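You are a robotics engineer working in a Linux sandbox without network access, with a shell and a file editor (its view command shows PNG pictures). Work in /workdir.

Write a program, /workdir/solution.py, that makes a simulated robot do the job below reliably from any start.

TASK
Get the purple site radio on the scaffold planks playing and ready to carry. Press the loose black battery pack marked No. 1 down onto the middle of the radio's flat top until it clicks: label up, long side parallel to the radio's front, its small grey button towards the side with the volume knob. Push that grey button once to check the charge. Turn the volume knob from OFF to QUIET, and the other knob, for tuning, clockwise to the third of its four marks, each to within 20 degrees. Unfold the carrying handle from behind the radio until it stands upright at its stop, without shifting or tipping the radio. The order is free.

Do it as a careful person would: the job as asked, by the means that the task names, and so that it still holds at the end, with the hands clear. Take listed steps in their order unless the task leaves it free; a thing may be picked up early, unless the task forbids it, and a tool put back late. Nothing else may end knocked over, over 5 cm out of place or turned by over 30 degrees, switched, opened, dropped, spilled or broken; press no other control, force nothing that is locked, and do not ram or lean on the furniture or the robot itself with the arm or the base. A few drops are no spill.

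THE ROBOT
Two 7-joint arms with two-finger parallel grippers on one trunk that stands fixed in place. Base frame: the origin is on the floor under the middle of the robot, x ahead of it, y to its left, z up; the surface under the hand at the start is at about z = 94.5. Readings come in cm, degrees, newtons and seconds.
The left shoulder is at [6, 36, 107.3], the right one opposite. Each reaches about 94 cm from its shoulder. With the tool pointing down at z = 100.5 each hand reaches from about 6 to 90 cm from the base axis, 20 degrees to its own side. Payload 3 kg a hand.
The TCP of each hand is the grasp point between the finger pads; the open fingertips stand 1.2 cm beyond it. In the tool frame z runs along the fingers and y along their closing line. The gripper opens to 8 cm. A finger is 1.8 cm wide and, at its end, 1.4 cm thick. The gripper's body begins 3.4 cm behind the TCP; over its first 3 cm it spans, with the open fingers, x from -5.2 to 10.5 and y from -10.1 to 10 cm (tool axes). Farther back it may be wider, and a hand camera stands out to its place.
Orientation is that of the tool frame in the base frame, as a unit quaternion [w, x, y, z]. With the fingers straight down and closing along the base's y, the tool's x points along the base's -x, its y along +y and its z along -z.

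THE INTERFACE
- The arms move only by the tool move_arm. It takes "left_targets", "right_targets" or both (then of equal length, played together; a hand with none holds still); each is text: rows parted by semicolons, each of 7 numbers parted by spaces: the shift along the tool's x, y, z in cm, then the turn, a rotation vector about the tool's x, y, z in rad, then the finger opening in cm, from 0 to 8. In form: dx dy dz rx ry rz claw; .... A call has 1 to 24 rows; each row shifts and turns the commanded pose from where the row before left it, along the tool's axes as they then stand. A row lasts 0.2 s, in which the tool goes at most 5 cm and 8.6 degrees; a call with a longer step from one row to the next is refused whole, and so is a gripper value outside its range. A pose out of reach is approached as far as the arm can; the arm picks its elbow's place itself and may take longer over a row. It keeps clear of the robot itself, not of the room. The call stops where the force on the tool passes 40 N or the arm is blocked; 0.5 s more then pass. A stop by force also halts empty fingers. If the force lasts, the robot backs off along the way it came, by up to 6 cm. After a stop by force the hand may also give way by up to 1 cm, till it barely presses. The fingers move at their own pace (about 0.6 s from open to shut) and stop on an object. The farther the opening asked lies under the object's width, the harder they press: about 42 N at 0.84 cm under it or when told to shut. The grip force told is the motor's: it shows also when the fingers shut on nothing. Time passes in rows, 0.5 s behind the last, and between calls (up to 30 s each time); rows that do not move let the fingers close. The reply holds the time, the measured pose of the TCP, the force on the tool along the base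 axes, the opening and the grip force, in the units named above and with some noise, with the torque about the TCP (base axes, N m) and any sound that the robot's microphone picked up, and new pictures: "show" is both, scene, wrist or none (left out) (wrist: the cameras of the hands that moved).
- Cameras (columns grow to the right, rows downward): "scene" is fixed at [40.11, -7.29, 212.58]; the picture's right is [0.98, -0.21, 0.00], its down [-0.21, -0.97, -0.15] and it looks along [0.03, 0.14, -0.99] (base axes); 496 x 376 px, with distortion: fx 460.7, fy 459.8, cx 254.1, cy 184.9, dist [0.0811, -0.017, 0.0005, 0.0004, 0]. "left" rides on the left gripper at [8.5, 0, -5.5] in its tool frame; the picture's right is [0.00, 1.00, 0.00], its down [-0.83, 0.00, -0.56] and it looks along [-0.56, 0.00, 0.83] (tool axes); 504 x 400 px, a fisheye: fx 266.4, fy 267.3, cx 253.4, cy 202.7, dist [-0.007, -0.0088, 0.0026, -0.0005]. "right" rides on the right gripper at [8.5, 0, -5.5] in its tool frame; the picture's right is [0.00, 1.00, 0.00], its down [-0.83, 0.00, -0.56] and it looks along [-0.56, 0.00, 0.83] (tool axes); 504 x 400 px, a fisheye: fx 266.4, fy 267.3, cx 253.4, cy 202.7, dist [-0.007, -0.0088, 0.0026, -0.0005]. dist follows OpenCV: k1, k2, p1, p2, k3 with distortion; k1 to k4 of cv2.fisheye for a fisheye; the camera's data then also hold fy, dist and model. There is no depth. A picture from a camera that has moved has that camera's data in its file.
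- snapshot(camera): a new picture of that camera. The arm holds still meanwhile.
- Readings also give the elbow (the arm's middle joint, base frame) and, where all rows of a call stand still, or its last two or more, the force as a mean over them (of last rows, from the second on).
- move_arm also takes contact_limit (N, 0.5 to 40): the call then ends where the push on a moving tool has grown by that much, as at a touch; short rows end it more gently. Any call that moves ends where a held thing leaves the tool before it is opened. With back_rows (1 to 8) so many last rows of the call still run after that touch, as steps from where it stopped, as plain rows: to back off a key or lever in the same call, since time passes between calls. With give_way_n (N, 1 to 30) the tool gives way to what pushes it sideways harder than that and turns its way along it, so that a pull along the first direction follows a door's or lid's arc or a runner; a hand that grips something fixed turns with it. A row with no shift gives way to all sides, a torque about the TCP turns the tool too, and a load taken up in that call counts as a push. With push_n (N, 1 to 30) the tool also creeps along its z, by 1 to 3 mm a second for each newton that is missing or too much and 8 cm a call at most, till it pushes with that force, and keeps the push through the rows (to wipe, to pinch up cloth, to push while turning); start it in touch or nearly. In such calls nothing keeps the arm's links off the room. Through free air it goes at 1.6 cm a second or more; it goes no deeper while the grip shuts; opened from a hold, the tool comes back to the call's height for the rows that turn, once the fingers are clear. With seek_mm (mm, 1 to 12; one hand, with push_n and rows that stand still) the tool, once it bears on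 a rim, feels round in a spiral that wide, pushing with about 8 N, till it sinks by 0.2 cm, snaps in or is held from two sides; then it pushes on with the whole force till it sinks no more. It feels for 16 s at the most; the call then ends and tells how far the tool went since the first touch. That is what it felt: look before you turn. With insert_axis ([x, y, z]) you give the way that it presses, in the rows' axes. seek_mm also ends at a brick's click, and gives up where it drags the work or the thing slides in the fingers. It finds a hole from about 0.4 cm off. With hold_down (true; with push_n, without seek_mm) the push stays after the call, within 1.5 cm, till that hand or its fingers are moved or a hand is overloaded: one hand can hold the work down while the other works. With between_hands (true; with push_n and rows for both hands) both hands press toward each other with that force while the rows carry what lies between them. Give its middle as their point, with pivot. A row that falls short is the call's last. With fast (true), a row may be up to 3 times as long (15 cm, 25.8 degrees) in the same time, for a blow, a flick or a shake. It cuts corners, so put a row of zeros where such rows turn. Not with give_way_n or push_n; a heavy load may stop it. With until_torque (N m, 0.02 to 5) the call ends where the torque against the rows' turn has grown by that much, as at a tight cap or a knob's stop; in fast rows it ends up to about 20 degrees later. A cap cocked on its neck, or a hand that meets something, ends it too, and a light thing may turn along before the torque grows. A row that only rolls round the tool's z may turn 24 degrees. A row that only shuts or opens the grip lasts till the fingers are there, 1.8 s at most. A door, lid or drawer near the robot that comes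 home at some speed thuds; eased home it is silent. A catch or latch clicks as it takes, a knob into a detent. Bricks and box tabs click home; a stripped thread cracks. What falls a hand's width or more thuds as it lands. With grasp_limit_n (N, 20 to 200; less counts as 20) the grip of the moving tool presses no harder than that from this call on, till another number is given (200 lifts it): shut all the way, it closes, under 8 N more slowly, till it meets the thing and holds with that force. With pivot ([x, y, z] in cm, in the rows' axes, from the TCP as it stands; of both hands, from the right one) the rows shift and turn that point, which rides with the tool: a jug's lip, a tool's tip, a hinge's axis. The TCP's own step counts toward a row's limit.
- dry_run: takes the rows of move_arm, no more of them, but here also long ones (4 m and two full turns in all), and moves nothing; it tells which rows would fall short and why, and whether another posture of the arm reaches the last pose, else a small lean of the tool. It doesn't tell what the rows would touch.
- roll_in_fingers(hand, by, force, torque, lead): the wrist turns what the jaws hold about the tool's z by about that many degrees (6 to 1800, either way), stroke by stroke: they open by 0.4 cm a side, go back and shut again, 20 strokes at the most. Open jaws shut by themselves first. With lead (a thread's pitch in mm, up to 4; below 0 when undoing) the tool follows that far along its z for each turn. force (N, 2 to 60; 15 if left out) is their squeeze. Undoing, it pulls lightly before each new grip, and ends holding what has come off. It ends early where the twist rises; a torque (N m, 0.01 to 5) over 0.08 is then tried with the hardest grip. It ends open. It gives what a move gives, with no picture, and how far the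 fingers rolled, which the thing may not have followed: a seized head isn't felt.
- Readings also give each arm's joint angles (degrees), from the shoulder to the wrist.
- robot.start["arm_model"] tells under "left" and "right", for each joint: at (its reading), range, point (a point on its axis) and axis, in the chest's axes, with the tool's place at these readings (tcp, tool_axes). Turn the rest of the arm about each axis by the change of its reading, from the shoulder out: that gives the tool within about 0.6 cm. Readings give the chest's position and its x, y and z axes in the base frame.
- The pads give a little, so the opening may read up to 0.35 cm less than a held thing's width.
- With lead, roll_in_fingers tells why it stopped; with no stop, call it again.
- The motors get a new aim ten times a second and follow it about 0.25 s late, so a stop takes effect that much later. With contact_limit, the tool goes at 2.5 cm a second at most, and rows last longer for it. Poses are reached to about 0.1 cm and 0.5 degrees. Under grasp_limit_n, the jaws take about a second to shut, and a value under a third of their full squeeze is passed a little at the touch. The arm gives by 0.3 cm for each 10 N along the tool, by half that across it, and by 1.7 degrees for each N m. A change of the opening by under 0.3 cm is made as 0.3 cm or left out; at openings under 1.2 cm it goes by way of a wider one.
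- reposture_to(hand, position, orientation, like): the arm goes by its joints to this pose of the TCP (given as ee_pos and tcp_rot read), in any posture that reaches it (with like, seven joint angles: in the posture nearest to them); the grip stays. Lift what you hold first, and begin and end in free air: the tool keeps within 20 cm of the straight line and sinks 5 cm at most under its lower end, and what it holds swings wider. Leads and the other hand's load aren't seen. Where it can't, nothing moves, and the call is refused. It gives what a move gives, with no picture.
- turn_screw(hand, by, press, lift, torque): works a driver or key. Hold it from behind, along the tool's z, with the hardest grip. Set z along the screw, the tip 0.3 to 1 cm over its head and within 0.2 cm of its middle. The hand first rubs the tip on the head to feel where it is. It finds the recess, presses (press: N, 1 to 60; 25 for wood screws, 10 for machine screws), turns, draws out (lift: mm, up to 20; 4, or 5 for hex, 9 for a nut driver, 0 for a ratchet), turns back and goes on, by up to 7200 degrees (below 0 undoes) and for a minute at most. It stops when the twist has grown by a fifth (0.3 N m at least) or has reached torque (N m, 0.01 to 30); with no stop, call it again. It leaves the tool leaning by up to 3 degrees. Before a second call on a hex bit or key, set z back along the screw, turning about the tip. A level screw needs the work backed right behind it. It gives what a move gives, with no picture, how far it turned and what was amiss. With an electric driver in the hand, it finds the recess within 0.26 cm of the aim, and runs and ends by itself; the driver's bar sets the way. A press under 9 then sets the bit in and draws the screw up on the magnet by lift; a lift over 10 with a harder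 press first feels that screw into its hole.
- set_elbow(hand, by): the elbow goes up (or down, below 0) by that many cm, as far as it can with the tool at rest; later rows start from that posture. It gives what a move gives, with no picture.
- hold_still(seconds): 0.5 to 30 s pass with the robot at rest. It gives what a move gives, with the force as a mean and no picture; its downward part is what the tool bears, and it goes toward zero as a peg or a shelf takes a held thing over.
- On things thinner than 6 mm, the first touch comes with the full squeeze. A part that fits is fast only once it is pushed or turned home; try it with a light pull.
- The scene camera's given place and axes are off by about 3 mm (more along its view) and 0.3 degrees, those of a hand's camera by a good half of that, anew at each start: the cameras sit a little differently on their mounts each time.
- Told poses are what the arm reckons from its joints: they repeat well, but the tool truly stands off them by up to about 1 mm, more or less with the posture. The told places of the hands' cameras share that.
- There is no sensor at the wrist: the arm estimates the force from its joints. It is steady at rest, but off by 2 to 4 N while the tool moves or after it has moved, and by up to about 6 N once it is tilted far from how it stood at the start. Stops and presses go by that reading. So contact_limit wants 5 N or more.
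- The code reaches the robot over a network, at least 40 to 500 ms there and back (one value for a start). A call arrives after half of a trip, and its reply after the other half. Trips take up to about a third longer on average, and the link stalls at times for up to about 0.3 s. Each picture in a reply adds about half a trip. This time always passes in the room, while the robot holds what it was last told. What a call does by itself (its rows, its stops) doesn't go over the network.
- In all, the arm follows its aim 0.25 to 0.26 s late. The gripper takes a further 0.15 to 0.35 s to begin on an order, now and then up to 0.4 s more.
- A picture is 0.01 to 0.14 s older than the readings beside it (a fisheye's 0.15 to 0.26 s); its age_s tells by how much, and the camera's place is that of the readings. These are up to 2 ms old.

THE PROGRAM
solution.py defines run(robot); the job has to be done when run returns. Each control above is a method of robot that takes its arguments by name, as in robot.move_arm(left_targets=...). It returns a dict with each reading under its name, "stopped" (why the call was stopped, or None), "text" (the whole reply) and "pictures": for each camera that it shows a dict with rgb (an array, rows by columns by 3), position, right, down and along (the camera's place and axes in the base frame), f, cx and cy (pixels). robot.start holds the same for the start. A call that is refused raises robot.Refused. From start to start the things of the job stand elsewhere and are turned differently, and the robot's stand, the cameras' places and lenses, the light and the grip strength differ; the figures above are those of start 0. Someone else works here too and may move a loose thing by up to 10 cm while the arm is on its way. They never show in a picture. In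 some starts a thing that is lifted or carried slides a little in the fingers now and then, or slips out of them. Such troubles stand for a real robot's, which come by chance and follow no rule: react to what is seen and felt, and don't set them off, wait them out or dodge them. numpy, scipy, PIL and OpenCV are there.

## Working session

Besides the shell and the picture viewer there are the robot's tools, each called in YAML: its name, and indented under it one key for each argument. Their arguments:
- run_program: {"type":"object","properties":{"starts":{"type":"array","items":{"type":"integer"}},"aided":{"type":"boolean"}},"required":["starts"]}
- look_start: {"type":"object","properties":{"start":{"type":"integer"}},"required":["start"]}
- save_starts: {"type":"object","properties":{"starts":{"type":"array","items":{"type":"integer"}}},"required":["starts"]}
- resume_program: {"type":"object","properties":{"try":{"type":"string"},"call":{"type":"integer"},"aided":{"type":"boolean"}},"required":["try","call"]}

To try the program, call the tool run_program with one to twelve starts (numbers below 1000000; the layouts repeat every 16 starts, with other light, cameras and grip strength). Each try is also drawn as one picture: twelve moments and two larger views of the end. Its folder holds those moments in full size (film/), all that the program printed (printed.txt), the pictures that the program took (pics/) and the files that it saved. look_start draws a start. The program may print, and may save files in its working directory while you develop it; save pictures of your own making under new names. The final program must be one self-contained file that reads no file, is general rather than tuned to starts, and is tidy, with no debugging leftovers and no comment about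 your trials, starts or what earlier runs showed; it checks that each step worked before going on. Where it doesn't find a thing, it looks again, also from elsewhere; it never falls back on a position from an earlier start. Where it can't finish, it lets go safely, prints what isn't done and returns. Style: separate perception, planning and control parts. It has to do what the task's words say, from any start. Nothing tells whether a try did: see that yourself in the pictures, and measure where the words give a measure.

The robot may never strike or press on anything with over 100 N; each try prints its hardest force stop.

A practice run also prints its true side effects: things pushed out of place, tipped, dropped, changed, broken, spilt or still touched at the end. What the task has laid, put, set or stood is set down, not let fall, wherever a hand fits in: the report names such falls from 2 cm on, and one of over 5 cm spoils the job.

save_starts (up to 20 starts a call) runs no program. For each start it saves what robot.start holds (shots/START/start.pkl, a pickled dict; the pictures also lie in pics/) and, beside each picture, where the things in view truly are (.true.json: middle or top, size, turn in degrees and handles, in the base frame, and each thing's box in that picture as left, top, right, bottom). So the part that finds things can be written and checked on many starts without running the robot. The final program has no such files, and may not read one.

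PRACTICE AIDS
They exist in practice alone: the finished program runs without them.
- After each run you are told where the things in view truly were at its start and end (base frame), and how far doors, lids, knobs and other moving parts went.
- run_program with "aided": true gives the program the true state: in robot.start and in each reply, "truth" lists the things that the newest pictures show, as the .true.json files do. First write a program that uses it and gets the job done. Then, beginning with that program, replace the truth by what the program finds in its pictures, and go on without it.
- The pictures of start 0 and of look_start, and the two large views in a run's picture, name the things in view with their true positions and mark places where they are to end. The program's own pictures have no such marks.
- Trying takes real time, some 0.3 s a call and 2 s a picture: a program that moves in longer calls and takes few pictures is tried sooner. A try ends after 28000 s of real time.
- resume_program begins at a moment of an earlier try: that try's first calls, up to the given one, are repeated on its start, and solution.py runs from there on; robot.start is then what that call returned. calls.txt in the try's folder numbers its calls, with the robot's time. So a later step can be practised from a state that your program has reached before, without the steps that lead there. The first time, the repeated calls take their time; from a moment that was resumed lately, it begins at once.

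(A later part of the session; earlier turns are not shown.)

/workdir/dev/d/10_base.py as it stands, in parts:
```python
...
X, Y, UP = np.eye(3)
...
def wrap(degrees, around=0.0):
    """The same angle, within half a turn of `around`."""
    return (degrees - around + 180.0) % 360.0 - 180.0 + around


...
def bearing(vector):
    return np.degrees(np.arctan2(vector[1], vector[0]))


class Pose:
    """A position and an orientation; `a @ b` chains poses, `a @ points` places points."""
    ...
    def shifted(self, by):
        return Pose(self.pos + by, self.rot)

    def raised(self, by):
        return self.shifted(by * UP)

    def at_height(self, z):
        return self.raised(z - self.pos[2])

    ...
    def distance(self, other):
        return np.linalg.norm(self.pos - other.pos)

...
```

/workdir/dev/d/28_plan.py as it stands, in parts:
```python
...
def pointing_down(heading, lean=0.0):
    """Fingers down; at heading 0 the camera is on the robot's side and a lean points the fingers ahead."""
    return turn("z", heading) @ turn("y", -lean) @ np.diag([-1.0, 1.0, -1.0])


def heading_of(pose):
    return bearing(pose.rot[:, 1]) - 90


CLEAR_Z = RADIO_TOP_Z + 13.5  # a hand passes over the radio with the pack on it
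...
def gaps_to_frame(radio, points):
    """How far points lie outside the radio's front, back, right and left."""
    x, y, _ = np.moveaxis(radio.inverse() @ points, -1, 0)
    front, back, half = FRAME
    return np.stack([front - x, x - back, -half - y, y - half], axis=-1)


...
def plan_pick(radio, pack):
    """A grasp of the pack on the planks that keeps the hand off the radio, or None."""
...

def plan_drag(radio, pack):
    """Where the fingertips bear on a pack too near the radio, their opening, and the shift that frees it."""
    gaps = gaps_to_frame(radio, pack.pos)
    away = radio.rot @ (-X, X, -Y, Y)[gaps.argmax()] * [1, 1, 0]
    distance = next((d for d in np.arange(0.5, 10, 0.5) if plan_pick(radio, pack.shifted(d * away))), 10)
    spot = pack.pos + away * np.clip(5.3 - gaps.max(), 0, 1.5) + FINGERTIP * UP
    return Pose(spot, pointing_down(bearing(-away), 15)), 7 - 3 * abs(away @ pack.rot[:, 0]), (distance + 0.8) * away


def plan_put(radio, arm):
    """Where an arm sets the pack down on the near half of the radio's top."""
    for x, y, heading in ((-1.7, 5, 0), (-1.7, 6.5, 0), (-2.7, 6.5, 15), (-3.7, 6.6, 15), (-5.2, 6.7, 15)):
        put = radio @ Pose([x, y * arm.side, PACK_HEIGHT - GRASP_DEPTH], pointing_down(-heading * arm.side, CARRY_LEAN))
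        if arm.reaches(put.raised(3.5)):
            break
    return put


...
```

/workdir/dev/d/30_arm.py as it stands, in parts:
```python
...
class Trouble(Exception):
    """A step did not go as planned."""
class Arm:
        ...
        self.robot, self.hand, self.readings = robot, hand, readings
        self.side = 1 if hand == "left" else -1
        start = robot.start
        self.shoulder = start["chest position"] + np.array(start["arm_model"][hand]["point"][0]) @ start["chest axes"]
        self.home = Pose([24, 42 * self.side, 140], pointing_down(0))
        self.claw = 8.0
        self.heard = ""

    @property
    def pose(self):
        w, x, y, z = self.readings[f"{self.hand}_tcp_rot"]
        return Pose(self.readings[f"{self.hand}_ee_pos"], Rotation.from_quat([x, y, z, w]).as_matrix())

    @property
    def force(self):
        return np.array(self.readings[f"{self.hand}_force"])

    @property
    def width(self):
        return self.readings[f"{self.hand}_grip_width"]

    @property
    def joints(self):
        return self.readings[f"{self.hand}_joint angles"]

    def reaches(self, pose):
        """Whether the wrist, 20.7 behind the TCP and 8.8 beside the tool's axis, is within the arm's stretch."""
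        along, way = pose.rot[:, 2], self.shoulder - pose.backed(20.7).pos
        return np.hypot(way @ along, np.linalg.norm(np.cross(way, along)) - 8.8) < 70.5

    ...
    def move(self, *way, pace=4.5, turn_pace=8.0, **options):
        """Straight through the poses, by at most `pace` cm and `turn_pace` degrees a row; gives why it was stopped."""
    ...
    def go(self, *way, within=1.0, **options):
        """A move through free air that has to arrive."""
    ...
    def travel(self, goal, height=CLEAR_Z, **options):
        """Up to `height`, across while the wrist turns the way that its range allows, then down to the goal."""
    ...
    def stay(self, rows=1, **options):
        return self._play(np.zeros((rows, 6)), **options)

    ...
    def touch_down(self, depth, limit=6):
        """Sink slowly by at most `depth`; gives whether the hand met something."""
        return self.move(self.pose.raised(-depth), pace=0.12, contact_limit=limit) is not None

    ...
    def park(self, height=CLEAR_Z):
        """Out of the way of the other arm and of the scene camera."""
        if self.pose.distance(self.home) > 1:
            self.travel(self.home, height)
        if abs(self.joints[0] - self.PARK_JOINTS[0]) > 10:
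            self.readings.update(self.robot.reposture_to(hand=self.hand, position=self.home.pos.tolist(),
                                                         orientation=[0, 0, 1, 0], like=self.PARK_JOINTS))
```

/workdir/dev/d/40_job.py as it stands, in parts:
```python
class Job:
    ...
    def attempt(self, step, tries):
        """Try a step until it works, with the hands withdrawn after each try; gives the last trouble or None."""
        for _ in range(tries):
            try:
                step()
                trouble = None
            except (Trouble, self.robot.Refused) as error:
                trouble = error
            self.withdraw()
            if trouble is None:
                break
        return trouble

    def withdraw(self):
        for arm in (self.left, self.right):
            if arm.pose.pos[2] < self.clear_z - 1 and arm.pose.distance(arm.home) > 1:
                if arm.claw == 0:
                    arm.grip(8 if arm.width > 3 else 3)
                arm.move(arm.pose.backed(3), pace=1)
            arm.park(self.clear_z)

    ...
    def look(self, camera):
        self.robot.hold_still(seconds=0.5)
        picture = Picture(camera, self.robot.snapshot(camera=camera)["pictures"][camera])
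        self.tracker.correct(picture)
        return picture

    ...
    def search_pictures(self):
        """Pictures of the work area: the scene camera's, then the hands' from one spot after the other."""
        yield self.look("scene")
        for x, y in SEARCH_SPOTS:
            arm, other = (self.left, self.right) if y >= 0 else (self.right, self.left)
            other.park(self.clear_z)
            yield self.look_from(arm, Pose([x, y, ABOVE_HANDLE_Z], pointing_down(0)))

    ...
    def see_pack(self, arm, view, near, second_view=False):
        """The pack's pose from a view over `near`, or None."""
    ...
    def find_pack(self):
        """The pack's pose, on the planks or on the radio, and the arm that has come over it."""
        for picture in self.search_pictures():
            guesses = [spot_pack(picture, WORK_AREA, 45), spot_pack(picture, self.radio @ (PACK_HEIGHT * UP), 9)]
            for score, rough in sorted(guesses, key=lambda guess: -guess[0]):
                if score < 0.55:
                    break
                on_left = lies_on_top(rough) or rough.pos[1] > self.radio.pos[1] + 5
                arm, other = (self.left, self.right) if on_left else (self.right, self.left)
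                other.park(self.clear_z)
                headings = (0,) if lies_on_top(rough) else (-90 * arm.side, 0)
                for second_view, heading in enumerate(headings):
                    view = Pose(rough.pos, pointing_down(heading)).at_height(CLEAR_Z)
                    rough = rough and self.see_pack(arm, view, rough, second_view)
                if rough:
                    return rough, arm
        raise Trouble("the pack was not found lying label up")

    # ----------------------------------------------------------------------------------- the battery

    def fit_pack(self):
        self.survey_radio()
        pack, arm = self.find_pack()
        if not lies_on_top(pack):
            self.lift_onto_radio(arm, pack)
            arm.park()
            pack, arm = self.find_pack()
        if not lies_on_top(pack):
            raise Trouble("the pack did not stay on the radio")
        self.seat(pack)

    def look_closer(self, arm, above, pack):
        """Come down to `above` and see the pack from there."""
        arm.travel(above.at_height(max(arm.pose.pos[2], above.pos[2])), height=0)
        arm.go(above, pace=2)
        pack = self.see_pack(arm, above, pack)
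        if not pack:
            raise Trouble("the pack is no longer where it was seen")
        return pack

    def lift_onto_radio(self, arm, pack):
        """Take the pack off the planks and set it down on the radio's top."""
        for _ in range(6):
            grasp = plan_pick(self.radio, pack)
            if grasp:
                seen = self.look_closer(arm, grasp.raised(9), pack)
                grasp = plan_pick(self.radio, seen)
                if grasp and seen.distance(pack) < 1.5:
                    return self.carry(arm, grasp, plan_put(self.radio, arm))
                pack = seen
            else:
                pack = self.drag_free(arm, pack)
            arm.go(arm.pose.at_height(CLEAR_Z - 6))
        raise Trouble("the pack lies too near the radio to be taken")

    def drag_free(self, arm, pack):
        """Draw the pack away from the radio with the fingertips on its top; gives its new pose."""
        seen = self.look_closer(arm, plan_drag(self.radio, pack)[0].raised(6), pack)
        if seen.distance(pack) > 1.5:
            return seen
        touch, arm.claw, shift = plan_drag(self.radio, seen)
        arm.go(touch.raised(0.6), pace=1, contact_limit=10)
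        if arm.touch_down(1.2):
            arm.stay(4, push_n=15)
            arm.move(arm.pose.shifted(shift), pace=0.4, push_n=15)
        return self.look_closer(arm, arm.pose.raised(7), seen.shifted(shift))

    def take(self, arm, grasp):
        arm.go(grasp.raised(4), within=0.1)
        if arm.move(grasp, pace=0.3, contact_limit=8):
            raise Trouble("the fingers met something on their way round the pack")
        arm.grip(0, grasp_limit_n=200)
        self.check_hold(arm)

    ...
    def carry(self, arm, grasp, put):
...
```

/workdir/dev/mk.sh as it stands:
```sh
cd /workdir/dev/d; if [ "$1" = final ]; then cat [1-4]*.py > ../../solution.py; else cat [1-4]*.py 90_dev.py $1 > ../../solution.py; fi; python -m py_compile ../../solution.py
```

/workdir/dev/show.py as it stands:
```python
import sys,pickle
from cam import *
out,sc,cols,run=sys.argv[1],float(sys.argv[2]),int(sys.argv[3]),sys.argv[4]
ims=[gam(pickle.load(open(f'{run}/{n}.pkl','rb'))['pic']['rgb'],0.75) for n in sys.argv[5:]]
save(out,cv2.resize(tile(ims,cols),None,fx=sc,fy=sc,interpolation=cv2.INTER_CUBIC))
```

View /workdir/runs/024_start104/film.png

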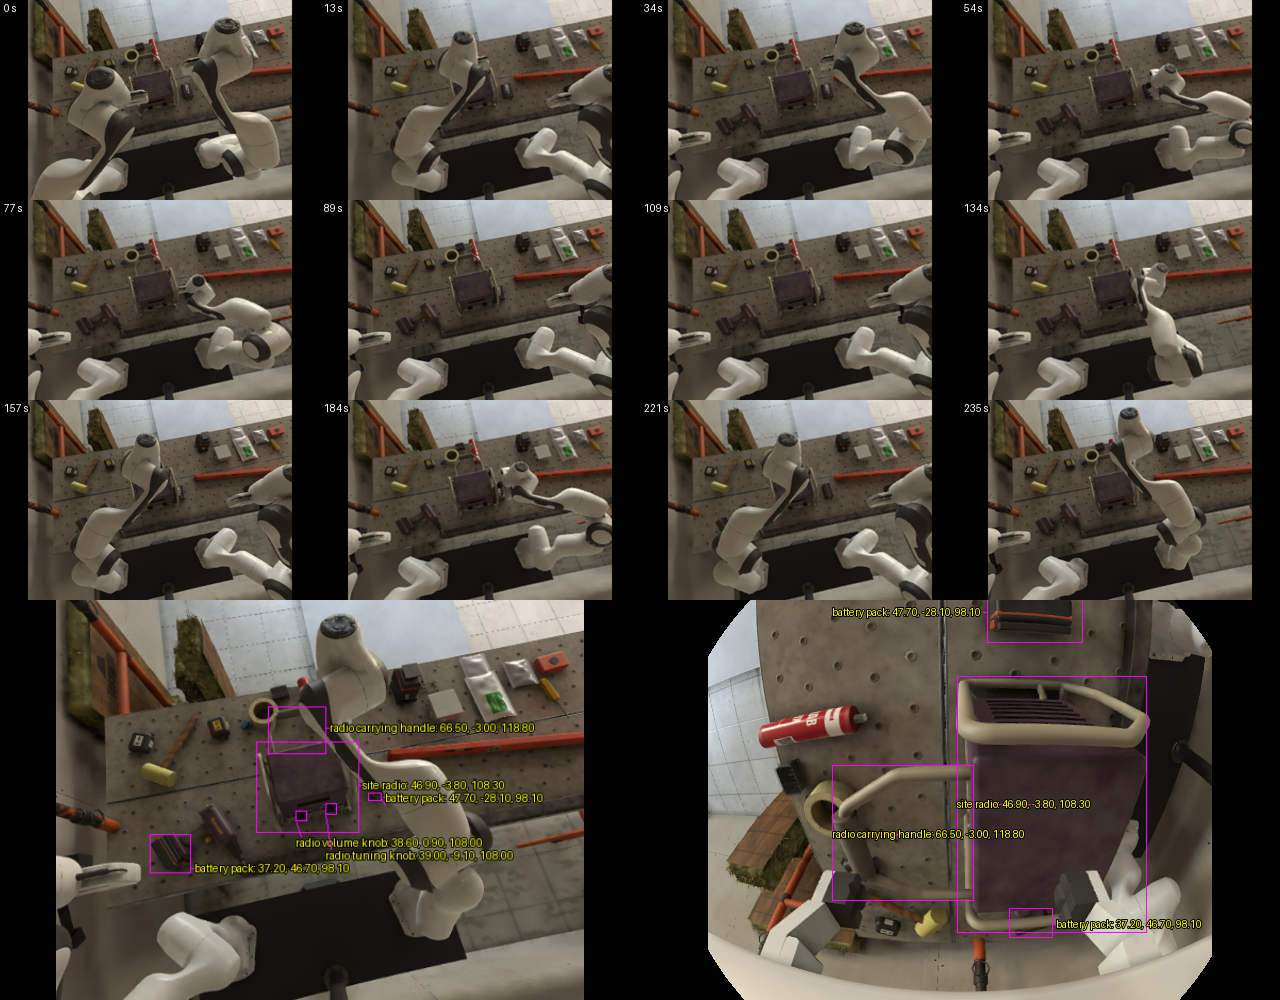

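```bash
cd /workdir/dev; python show.py /tmp/a.png 1.0 3 ../runs/024_start104 12_searchpictures_scene 14_seepack_right 24_seepack_right 25_seepack_right 29_searchpictures_scene 31_seepack_right; cat ../runs/024_start106/log.txt | cut -c1-220 | sed -n '27,58p;88,125p'
```

```text
#22 r 14  > 35.9 [48.04, -3.03, 134.26] F [-1.3, -0.7, -1.2] w 8.0 q [81, -10, -42, 89, 5, 88, -49]  
#23 r 14  > 39.2 [48.0, -3.04, 107.72] F [-0.9, -0.4, -0.8] w 8.0 q [82, -10, -45, 129, 6, 49, -55]  
#24 r 3  > 40.4 [47.97, -2.96, 107.7] F [-0.6, -0.1, -0.4] w 8.0 q [82, -10, -45, 129, 6, 49, -55]  
#26 snap 6 right see_pack site:[51.6, 17.1, 108.3]-92.0/0 gaug:-0.0/ volu:0.0/ tuni:0.0/ carr:-0.0/ batt:[48.0, -3.0, 97.4]0.0/0
    spot_pack 0.86 <[ 48.02  -2.91 100.36] -2.0>
    locate <[ 47.99  -2.97 100.34] -0.0>
#27 r 6 {'contact_limit': 10} > 44.4 [48.06, -3.04, 102.41] F [-0.3, 0.7, 0.1] w 6.9 q [82, -4, -46, 132, 12, 42, -61]  
#28 r 11 {'contact_limit': 6} > 46.8 [48.07, -3.03, 101.73] F [-0.2, 0.2, 0.1] w 6.9 q [82, -3, -46, 132, 14, 42, -62] stopped in row 9 (right hand): CONTACT much as was a 
#29 r 4 {'push_n': 15} > 48.1 [48.16, -2.96, 101.75] F [-1.6, -5.6, 13.1] w 6.9 q [82, -3, -46, 132, 14, 42, -62]  
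#30 r 15 {'push_n': 15} > 51.7 [47.94, -8.38, 101.71] F [0.0, 1.0, 18.4] w 6.9 q [77, -10, -46, 138, 7, 41, -62]  
#31 r 4  > 53.1 [47.87, -8.5, 107.78] F [-0.8, -0.9, -0.3] w 6.9 q [74, -16, -42, 134, 2, 50, -57]  
#32 r 1  > 53.8 [47.87, -8.4, 108.75] F [-0.1, -0.7, -0.7] w 6.9 q [73, -17, -41, 133, 1, 51, -56]  
#33 r 3  > 55.4 [47.93, -8.4, 108.73] F [-0.6, -0.6, -0.4] w 8.0 q [73, -17, -41, 133, 1, 51, -56]  
#35 snap 7 right see_pack site:[51.6, 17.1, 108.3]-92.0/0 gaug:-0.0/ volu:0.0/ tuni:0.0/ carr:-0.0/ batt:[47.8, -8.4, 97.4]0.0/0
    spot_pack 0.86 <[ 47.89  -8.27 100.34] -2.0>
    locate <[ 47.83  -8.34 100.33] 0.2>
#36 r 5  > 58.4 [47.94, -8.33, 128.12] F [-0.3, -0.9, 0.0] w 8.0 q [74, -20, -38, 107, 0, 79, -50]  
#37 r 13  > 61.5 [47.91, -8.35, 128.16] F [0.5, 0.0, 0.1] w 8.0 q [58, -15, -19, 106, -11, 82, 40]  
#38 r 11  > 64.3 [47.84, -8.25, 107.58] F [-0.6, 0.2, -0.6] w 8.0 q [57, -13, -22, 134, -13, 51, 44]  
#39 r 3  > 65.5 [47.84, -8.35, 107.64] F [-0.1, 1.8, -0.4] w 8.0 q [57, -13, -22, 134, -14, 51, 44]  
#41 snap 8 right see_pack site:[51.6, 17.1, 108.3]-92.0/0 gaug:-0.0/ volu:0.0/ tuni:0.0/ carr:-0.0/ batt:[47.8, -8.4, 97.4]0.0/0
    spot_pack 0.68 <[ 47.89  -8.45 100.33] 2.0>
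    locate <[ 47.87  -8.38 100.29] 0.1>
    plan_put <[ 51.02  12.01 124.82] 178.0>
#42 r 2  > 67.7 [47.83, -8.4, 102.53] F [0.2, 0.0, 1.2] w 8.0 q [56, -9, -22, 137, -14, 44, 44]  
#43 r 14 {'contact_limit': 8} > 71.1 [47.83, -8.42, 98.61] F [-0.1, 0.4, 1.4] w 8.0 q [56, -5, -22, 140, -12, 37, 43]  
#44 r 1 {'grasp_limit_n': 200} > 72.5 [47.81, -8.42, 98.62] F [-1.8, -3.1, 2.6] w 7.2 q [56, -5, -22, 140, -12, 37, 43]  
#45 r 4  > 74.7 [47.85, -8.51, 101.72] F [-0.5, 0.6, 0.0] w 0.0 q [56, -8, -21, 138, -13, 41, 44] stopped in row 4 (right hand): the held thing left the tool; the commanded pose  
TROUBLE the right hand did not get where it was sent (stopped in row 4 (right hand): the held thing left the tool; the commanded pose is now the measured one)
TROUBLE the pack is not in the fingers
#46 r 1  > 75.9 [47.85, -8.5, 101.7] F [-0.4, 0.6, 0.0] w 3.0 q [56, -8, -21, 138, -13, 41, 44]  
#47 r 4  > 77.2 [47.37, -8.53, 104.68] F [0.1, 0.0, -1.0] w 3.0 q [55, -12, -20, 137, -13, 46, 44]  
    locate <[ 47.99  -5.86 100.33] -1.5>
#72 r 6 {'contact_limit': 10} > 119.9 [48.05, -5.9, 102.32] F [-1.1, -0.2, -0.7] w 6.99 q [91, -10, -57, 135, 5, 42, -59]  
#73 r 11 {'contact_limit': 6} > 122.0 [48.03, -5.92, 101.74] F [-0.5, -0.5, -0.4] w 6.99 q [91, -9, -57, 136, 6, 41, -60] stopped in row 8 (right hand): CONTACT much as was a 
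#74 r 4 {'push_n': 15} > 123.4 [48.12, -5.84, 101.73] F [-2.8, -4.7, 14.3] w 6.99 q [91, -9, -57, 135, 7, 41, -60]  
#75 r 7 {'push_n': 15} > 125.3 [48.15, -7.99, 101.72] F [1.0, 11.1, 18.8] w 6.99 q [88, -12, -57, 138, 4, 41, -60]  
#76 r 4  > 126.7 [47.92, -8.44, 107.77] F [0.1, 0.0, -1.3] w 6.99 q [82, -19, -50, 134, -3, 50, -54]  
#77 r 1  > 127.5 [48.15, -7.95, 108.79] F [-0.1, -0.2, -1.2] w 6.99 q [83, -19, -50, 132, -2, 51, -54]  
#78 r 1  > 128.2 [48.14, -7.99, 108.64] F [-0.5, 0.3, -1.0] w 6.99 q [83, -19, -50, 132, -2, 51, -54]  
#79 r 3  > 129.8 [48.16, -7.97, 108.75] F [-1.1, -0.4, -1.2] w 8.0 q [83, -19, -50, 132, -2, 51, -53]  
#81 snap 16 right see_pack site:[51.6, 17.1, 108.3]-92.0/0 gaug:-0.0/ volu:0.0/ tuni:0.0/ carr:-0.0/ batt:[48.0, -8.0, 97.4]-1.0/0
    spot_pack 0.87 <[ 48.01  -7.91 100.33] -2.0>
    locate <[ 47.97  -7.97 100.32] -0.6>
#82 r 5  > 132.6 [48.25, -8.0, 128.24] F [-1.0, -0.7, -1.3] w 8.0 q [83, -21, -44, 106, -4, 79, -48]  
#83 r 14  > 136.0 [47.98, -7.96, 128.23] F [0.6, 0.6, -0.1] w 8.0 q [65, -16, -24, 105, -13, 82, 42]  
#84 r 11  > 138.7 [48.0, -7.99, 107.51] F [0.0, -0.3, 0.3] w 8.0 q [63, -13, -26, 133, -15, 51, 46]  
#85 r 3  > 139.9 [48.01, -8.02, 107.63] F [-0.8, 0.3, 0.8] w 8.0 q [63, -13, -26, 133, -15, 52, 46]  
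#87 snap 17 right see_pack site:[51.6, 17.1, 108.3]-92.0/0 gaug:-0.0/ volu:0.0/ tuni:0.0/ carr:-0.0/ batt:[48.0, -8.0, 97.4]-1.0/0
    spot_pack 0.69 <[ 48.17  -7.97 100.32] 0.0>
    locate <[ 48.05  -8.   100.3 ] -0.7>
    plan_put <[ 51.07  12.   124.8 ] 178.2>
#88 r 2  > 142.2 [48.01, -8.0, 102.62] F [0.6, -0.1, 0.3] w 8.0 q [62, -8, -27, 137, -14, 44, 46]  
#89 r 14 {'contact_limit': 8} > 145.5 [48.0, -7.95, 98.63] F [-0.6, 0.3, -0.2] w 8.0 q [62, -4, -27, 139, -13, 37, 45]  
#90 r 1 {'grasp_limit_n': 200} > 147.0 [48.0, -7.98, 98.64] F [-0.4, -0.4, 0.2] w 7.2 q [62, -4, -27, 139, -13, 37, 45]  
#91 r 4  > 148.4 [47.95, -7.98, 101.63] F [0.3, -0.8, -7.7] w 7.2 q [61, -8, -26, 137, -14, 42, 45]  
#92 r 19  > 152.8 [51.24, 11.98, 127.88] F [0.2, -0.3, -6.1] w 7.2 q [67, 19, -24, 66, 1, 90, 47]  
#93 r 19 {'contact_limit': 6} > 157.1 [51.23, 11.89, 125.59] F [-0.4, 0.2, -5.7] w 7.2 q [68, 17, -24, 72, 0, 86, 47]  
#94 r 19 {'contact_limit': 6} > 159.8 [51.32, 11.97, 124.84] F [0.0, -0.2, -5.6] w 7.2 q [68, 17, -24, 73, -1, 84, 48] stopped in row 11 (right hand): CONTACT much as was  
#95 r 4 {'push_n': 12} > 161.2 [51.34, 11.9, 124.83] F [-1.2, -1.4, 7.5] w 7.2 q [68, 17, -24, 73, -1, 84, 48]  
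#96 r 3  > 162.3 [51.36, 11.89, 124.82] F [1.2, 2.2, 4.2] w 7.2 q [68, 17, -24, 74, -1, 84, 47]  
#97 r 1  > 163.9 [51.38, 11.91, 124.82] F [-0.4, 0.2, -0.4] w 8.0 q [68, 17, -24, 73, -1, 84, 47]  
#98 r 5  > 165.5 [50.57, 11.92, 128.57] F [0.2, -0.4, -1.2] w 8.0 q [67, 18, -23, 66, 0, 91, 47]  
#99 r 4  > 166.8 [42.6, -0.11, 130.48] F [1.2, -0.5, -0.6] w 8.0 q [70, -12, -20, 98, -12, 87, 53]  
#100 r 13  > 170.1 [24.06, -42.02, 140.07] F [0.1, 0.2, -0.4] w 8.0 q [62, -62, -18, 106, -22, 133, 37]  
#101 r 1 reposture_to > 171.6 [24.03, -42.02, 140.02] F [-0.6, -1.2, 0.3] w 8.0 q [39, -56, -16, 107, -17, 127, 20]  
#103 snap 18 scene search_pictures site:[51.6, 17.1, 108.3]-92.0/0 gaug:-0.0/ volu:0.0/ tuni:0.0/ carr:-0.0/ batt:[51.4, 11.9, 123.6]-2.0/0
    spot_pack 0.69 <[ 59.35  13.25 100.3 ] -2.0>
    spot_pack 0.80 <[ 51.28  12.19 126.49] -2.0>
#104 l 12  > 176.2 [51.25, 12.26, 134.18] F [-1.4, -1.4, -0.9] w 8.0 q [44, -4, -15, 82, -1, 101, 28]  
```

View /tmp/a.png

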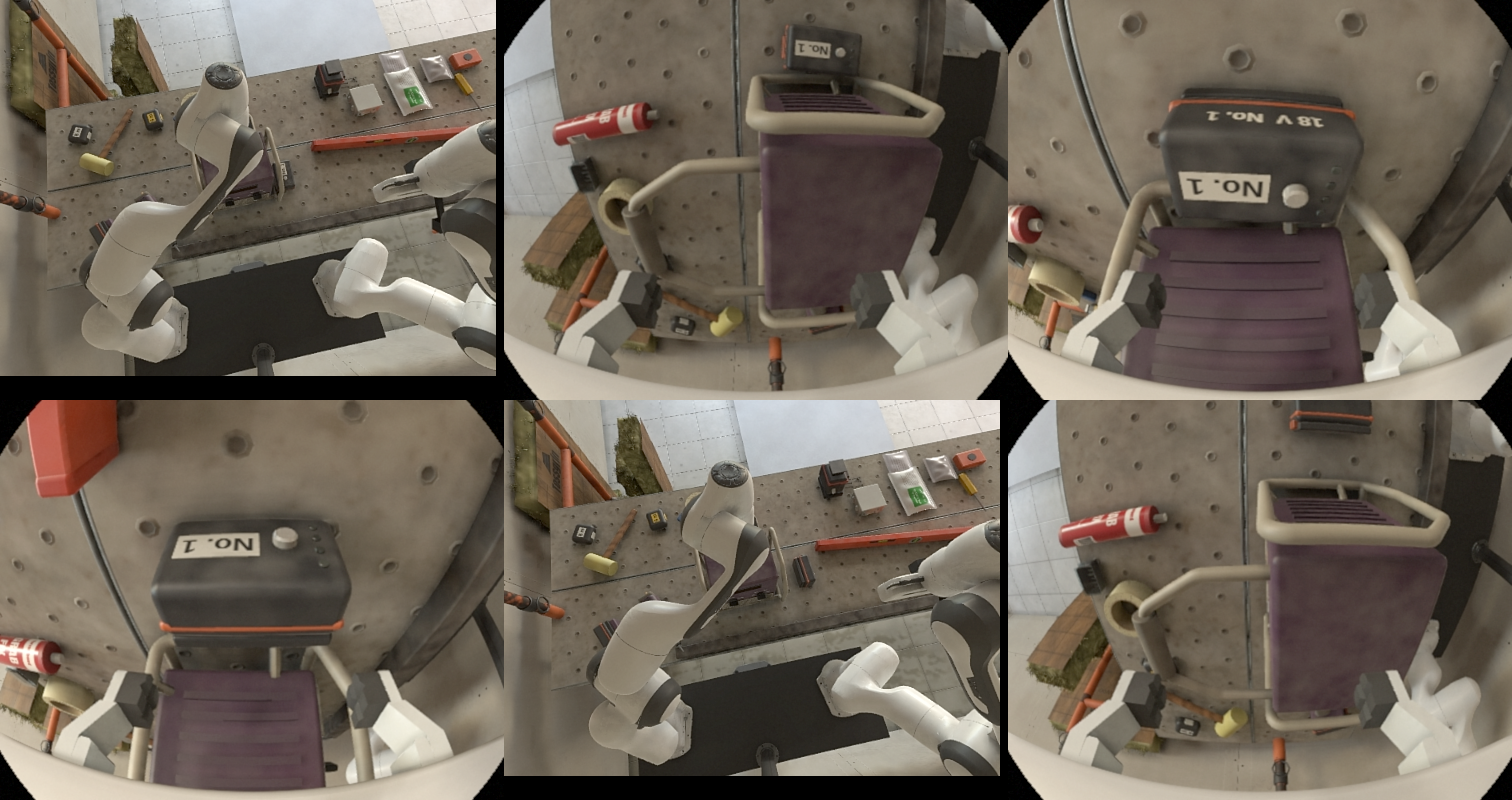

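```bash
cd /workdir; cat dev/kin.py | head -80; cat dev/data.py; python - <<'E'
import json,glob
for s in (0,8,10):
    for f in glob.glob(f'/workdir/shots/{s}/pics/*scene*.true.json')+glob.glob(f'/workdir/shots/{s}/*scene*.true.json'):
        print(f); print(open(f).read()[:2500])
E
ls shots | head -50
```

```text
import numpy as np
from scipy.spatial.transform import Rotation as Rot

def rotvec(v):
    return Rot.from_rotvec(v).as_matrix()

def axis_rot(a, t):
    K = np.array([[0, -a[2], a[1]], [a[2], 0, -a[0]], [-a[1], a[0], 0]])
    return np.eye(3) + np.sin(t) * K + (1 - np.cos(t)) * K @ K

class ArmModel:
    def __init__(self, start, hand):
        m = start["arm_model"][hand]
        origin = np.array(start["chest position"], float)
        chest = np.array(start["chest axes"], float).T
        self.at = np.radians(m["at"])
        self.low, self.high = np.radians(m["range"]).T
        self.points = np.array(m["point"]) @ chest.T + origin
        axes = np.array(m["axis"]) @ chest.T
        self.axes = axes / np.linalg.norm(axes, axis=1, keepdims=True)
        self.tcp = chest @ np.array(m["tcp"]) + origin
        self.tool = Rot.from_matrix(chest @ np.array(m["tool_axes"]).T).as_matrix()

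    def forward(self, q):
        R, t = np.eye(3), np.zeros(3)
        points, axes = [], []
        for p, a, d in zip(self.points, self.axes, q - self.at):
            points.append(R @ p + t)
            axes.append(R @ a)
            J = axis_rot(a, d)
            t = t + R @ (p - J @ p)
            R = R @ J
        return R @ self.tcp + t, R @ self.tool, np.array(points), np.array(axes)

    def solve(self, pos, R, seed, margin=0.05, it=80):
        q = np.array(seed, float)
        for _ in range(it):
            p, Rn, pts, ax = self.forward(q)
            e = np.r_[pos - p, 30 * Rot.from_matrix(R @ Rn.T).as_rotvec()]
            if np.linalg.norm(e) < 0.02:
                return q
            J = np.vstack([np.cross(ax, p - pts).T, 30 * ax.T])
            dq = J.T @ np.linalg.solve(J @ J.T + 4 * np.eye(6), e)
            q = np.clip(q + dq * min(1, 0.4 / np.abs(dq).max()), self.low + margin, self.high - margin)
        return None
import pickle,glob,os,numpy as np
exec(open('/workdir/dev/d/10_base.py').read())
def load(run):
    out=[]
    for f in sorted(glob.glob(run+'/*.pkl')):
        d=pickle.load(open(f,'rb')); n=os.path.basename(f)[:-4].split('_'); d['n'],d['tag'],d['cam']=int(n[0]),n[1],n[2]
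        T={t['name']:t for t in d['truth'] or [] if not(t['name']=='battery pack' and t['centre'][1]>30)}; d['T']=T
        d['radio']=d['pack']=None
        if 'site radio' in T:
            t=T['site radio']; R=turn('z',t['yaw']+90); d['radio']=Pose(np.array(t['centre'])+R@[1.27-0.22*t['tilt'],0,12.4],R)
        if 'battery pack' in T:
            t=T['battery pack']; d['pack']=Pose(np.array(t['centre'])+[0,0,2.9],turn('z',t['yaw']))
        out.append(d)
    return out
RUNS=sorted(glob.glob('/workdir/runs/022_*'))+['/workdir/runs/021_start13','/workdir/runs/021_start8']
/workdir/shots/0/pics/000_scene.true.json
{"time_s": 0.0, "things": [{"name": "site radio", "centre": [54.3, 11.0, 108.3], "size": [27.2, 22.3, 28.0], "yaw": -90.0, "tilt": 0, "foot_top_z": [94.3, 122.3], "box": [240, 76, 371, 229]}, {"name": "battery gauge button", "centre": [51.0, -13.0, 100.7], "moves": "slides", "axis": [0.0, 0.0, -1.0], "now": -0.0, "shut_open": [0.0, 0.3], "box": [301, 264, 307, 270]}, {"name": "radio volume knob", "centre": [46.2, 16.0, 108.0], "handles": [[45.4, 16.0, 108.0]], "moves": "turns", "axis": [1.0, 0.0, 0.0], "pivot": [47.2, 16.0, 108.0], "now": 0.0, "shut_open": [0.0, 180.0], "box": [251, 140, 264, 155]}, {"name": "radio tuning knob", "centre": [46.2, 6.0, 108.0], "handles": [[45.4, 6.0, 108.0]], "moves": "turns", "axis": [1.0, 0.0, 0.0], "pivot": [47.2, 6.0, 108.0], "now": 0.0, "shut_open": [0.0, 210.0], "box": [260, 182, 273, 197]}, {"name": "radio carrying handle", "centre": [73.9, 11.0, 118.8], "handles": [[77.2, 11.0, 118.8]], "moves": "turns", "axis": [0.0, -1.0, 0.0], "pivot": [61.7, 11.0, 118.8], "now": -0.0, "shut_open": [0.0, 90.0], "box": [340, 92, 424, 183]}]}
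/workdir/shots/8/pics/000_scene.true.json
{"time_s": 0.0, "things": [{"name": "site radio", "centre": [46.9, -3.8, 108.3], "size": [27.2, 22.3, 28.0], "yaw": -88.0, "tilt": 0, "foot_top_z": [94.3, 122.3], "box": [187, 118, 286, 213]}, {"name": "radio volume knob", "centre": [38.6, 0.9, 108.0], "handles": [[37.8, 0.9, 108.0]], "moves": "turns", "axis": [1.0, 0.04, 0.0], "pivot": [39.6, 1.0, 108.0], "now": 0.0, "shut_open": [0.0, 180.0], "box": [227, 193, 237, 202]}, {"name": "radio tuning knob", "centre": [39.0, -9.0, 108.0], "handles": [[38.2, -9.1, 108.0]], "moves": "turns", "axis": [1.0, 0.04, 0.0], "pivot": [40.0, -9.0, 108.0], "now": 0.0, "shut_open": [0.0, 210.0], "box": [255, 184, 265, 194]}, {"name": "radio carrying handle", "centre": [66.5, -3.1, 118.8], "handles": [[69.8, -2.9, 118.8]], "moves": "turns", "axis": [0.04, -1.0, 0.0], "pivot": [54.3, -3.5, 118.8], "now": -0.0, "shut_open": [0.0, 90.0], "box": [195, 89, 256, 140]}]}
/workdir/shots/10/pics/000_scene.true.json
{"time_s": 0.0, "things": [{"name": "site radio", "centre": [51.6, 17.1, 108.3], "size": [27.2, 22.3, 28.0], "yaw": -92.0, "tilt": 0, "foot_top_z": [94.3, 122.3], "box": [236, 111, 366, 263]}, {"name": "battery gauge button", "centre": [46.0, -3.0, 100.7], "moves": "slides", "axis": [0.0, 0.0, -1.0], "now": -0.0, "shut_open": [0.0, 0.3], "box": [249, 268, 255, 273]}, {"name": "radio volume knob", "centre": [43.6, 22.4, 108.0], "handles": [[42.8, 22.4, 108.0]], "moves": "turns", "axis": [1.0, -0.03, 0.0], "pivot": [44.6, 22.3, 108.0], "now": 0.0, "shut_open": [0.0, 180.0], "box": [261, 154, 272, 169]}, {"name": "radio tuning knob", "centre": [43.3, 12.4, 108.0], "handles": [[42.6, 12.4, 108.0]], "moves": "turns", "axis": [1.0, -0.03, 0.0], "pivot": [44.4, 12.3, 108.0], "now": 0.0, "shut_open": [0.0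, 210.0], "box": [250, 194, 261, 208]}, {"name": "radio carrying handle", "centre": [71.2, 16.6, 118.8], "handles": [[74.5, 16.5, 118.8]], "moves": "turns", "axis": [-0.03, -1.0, 0.0], "pivot": [59.0, 16.9, 118.8], "now": -0.0, "shut_open": [0.0, 90.0], "box": [338, 150, 420, 241]}]}
0
1
10
11
12
13
14
15
2
3
4
5
6
7
8
9
```

```bash
cd /workdir/dev/d; python - <<'E'
import re
def sub(f, a, b):
    s=open(f).read(); assert s.count(a)==1,(f,a,s.count(a)); open(f,'w').write(s.replace(a,b))
s=open('28_plan.py').read()
i,j=s.index('def plan_drag'),s.index('def plan_put')
s=s[:i]+'''def plan_drag(radio, pack):
    """Where the fingertips bear on a pack too near the radio, their opening, and a stroke too short to tip it."""
    gaps = gaps_to_frame(radio, pack.pos)
    away = radio.rot @ (-X, X, -Y, Y)[gaps.argmax()] * [1, 1, 0]
    needed = next((d for d in np.arange(0.5, 3, 0.5) if plan_pick(radio, pack.shifted(d * away))), 3.2)
    spot = pack.pos + away * max(4.0 - gaps.max(), -1.0) + 1.6 * UP
    opening = 4 / max(abs(away @ pack.rot[:, 0]), 4 / 7)
    return Pose(spot, pointing_down(bearing(-away), 25)), opening, (needed + 0.8) * away


'''+s[j:]
open('28_plan.py','w').write(s)

sub('40_job.py','''        yield self.look("scene")
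''','''        self.withdraw()
        yield self.look("scene")
''')
sub('40_job.py','''                for second_view, heading in enumerate(headings):
                    view = Pose(rough.pos, pointing_down(heading)).at_height(CLEAR_Z)
                    rough = rough and self.see_pack(arm, view, rough, second_view)
                if rough:
                    return rough, arm
''','''                for second_view, heading in enumerate(headings):
                    view = Pose(rough.pos, pointing_down(heading)).at_height(CLEAR_Z)
                    rough = self.see_pack(arm, view, rough, second_view)
                    if not rough:
                        break
                else:
                    return rough, arm
''')
sub('40_job.py','''            arm.park()
            pack, arm = self.find_pack()
''','''            pack, arm = self.find_pack()
''')
s=open('40_job.py').read()
i,j=s.index('    def look_closer'),s.index('    def take')
s=s[:i]+'''    def look_closer(self, arm, above, pack):
        """Come down to `above`, turning only where the hand is clear of the radio, and see the pack from there."""
        if arm.elbow_inside:
            arm.park()
        if abs(wrap(heading_of(above) - heading_of(arm.pose))) > 10 or arm.pose.distance(above) > 6:
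            arm.travel(above.at_height(max(CLEAR_Z, above.pos[2])))
        arm.claw = 8.0
        arm.go(above, pace=2, contact_limit=None)
        pack = self.see_pack(arm, above, pack)
        if not pack:
            raise Trouble("the pack is no longer where it was seen")
        return pack

    def lift_onto_radio(self, arm, pack):
        """Take the pack off the planks, first drawing it away from the radio if need be, and set it on the radio."""
        for _ in range(8):
            grasp = plan_pick(self.radio, pack)
            above = grasp.raised(9) if grasp else plan_drag(self.radio, pack)[0].raised(6)
            expected, pack = pack, self.look_closer(arm, above, pack)
            if pack.distance(expected) > 1.5:
                continue
            if not plan_pick(self.radio, pack):
                pack = pack.shifted(self.drag(arm, *plan_drag(self.radio, pack)))
            elif grasp:
                return self.carry(arm, plan_pick(self.radio, pack), plan_put(self.radio, arm))
        raise Trouble("the pack lies too near the radio to be taken")

    @staticmethod
    def drag(arm, touch, opening, stroke):
        """Bear on the pack's top with the fingertips and draw it along; gives the stroke."""
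        arm.claw = opening
        if not arm.move(touch.raised(0.6), pace=0.3, contact_limit=6):
            arm.touch_down(1.4)
        arm.stay(4, push_n=11)
        arm.move(arm.pose.shifted(stroke), pace=0.4, push_n=11)
        arm.go(arm.pose.raised(6), pace=1.5)
        return stroke

'''+s[j:]
s=s.replace("arm.go(above, pace=2, contact_limit=None)","arm.go(above, pace=2)")
open('40_job.py','w').write(s)
sub('30_arm.py','''    def reaches(self, pose):''','''    @property
    def elbow_inside(self):
        """Whether the upper arm has swung over, which brings the forearm across the work."""
        return abs(self.joints[2]) > 90

    def reaches(self, pose):''')
E
cd /workdir; sh dev/mk.sh; sed -n '/def withdraw/,/def look(/p' dev/d/40_job.py
```

```text
    def withdraw(self):
        for arm in (self.left, self.right):
            if arm.pose.pos[2] < self.clear_z - 1 and arm.pose.distance(arm.home) > 1:
                if arm.claw == 0:
                    arm.grip(8 if arm.width > 3 else 3)
                arm.move(arm.pose.backed(3), pace=1)
            arm.park(self.clear_z)

    # ---------------------------------------------------------------------------------------- looking

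    def look(self, camera):
```

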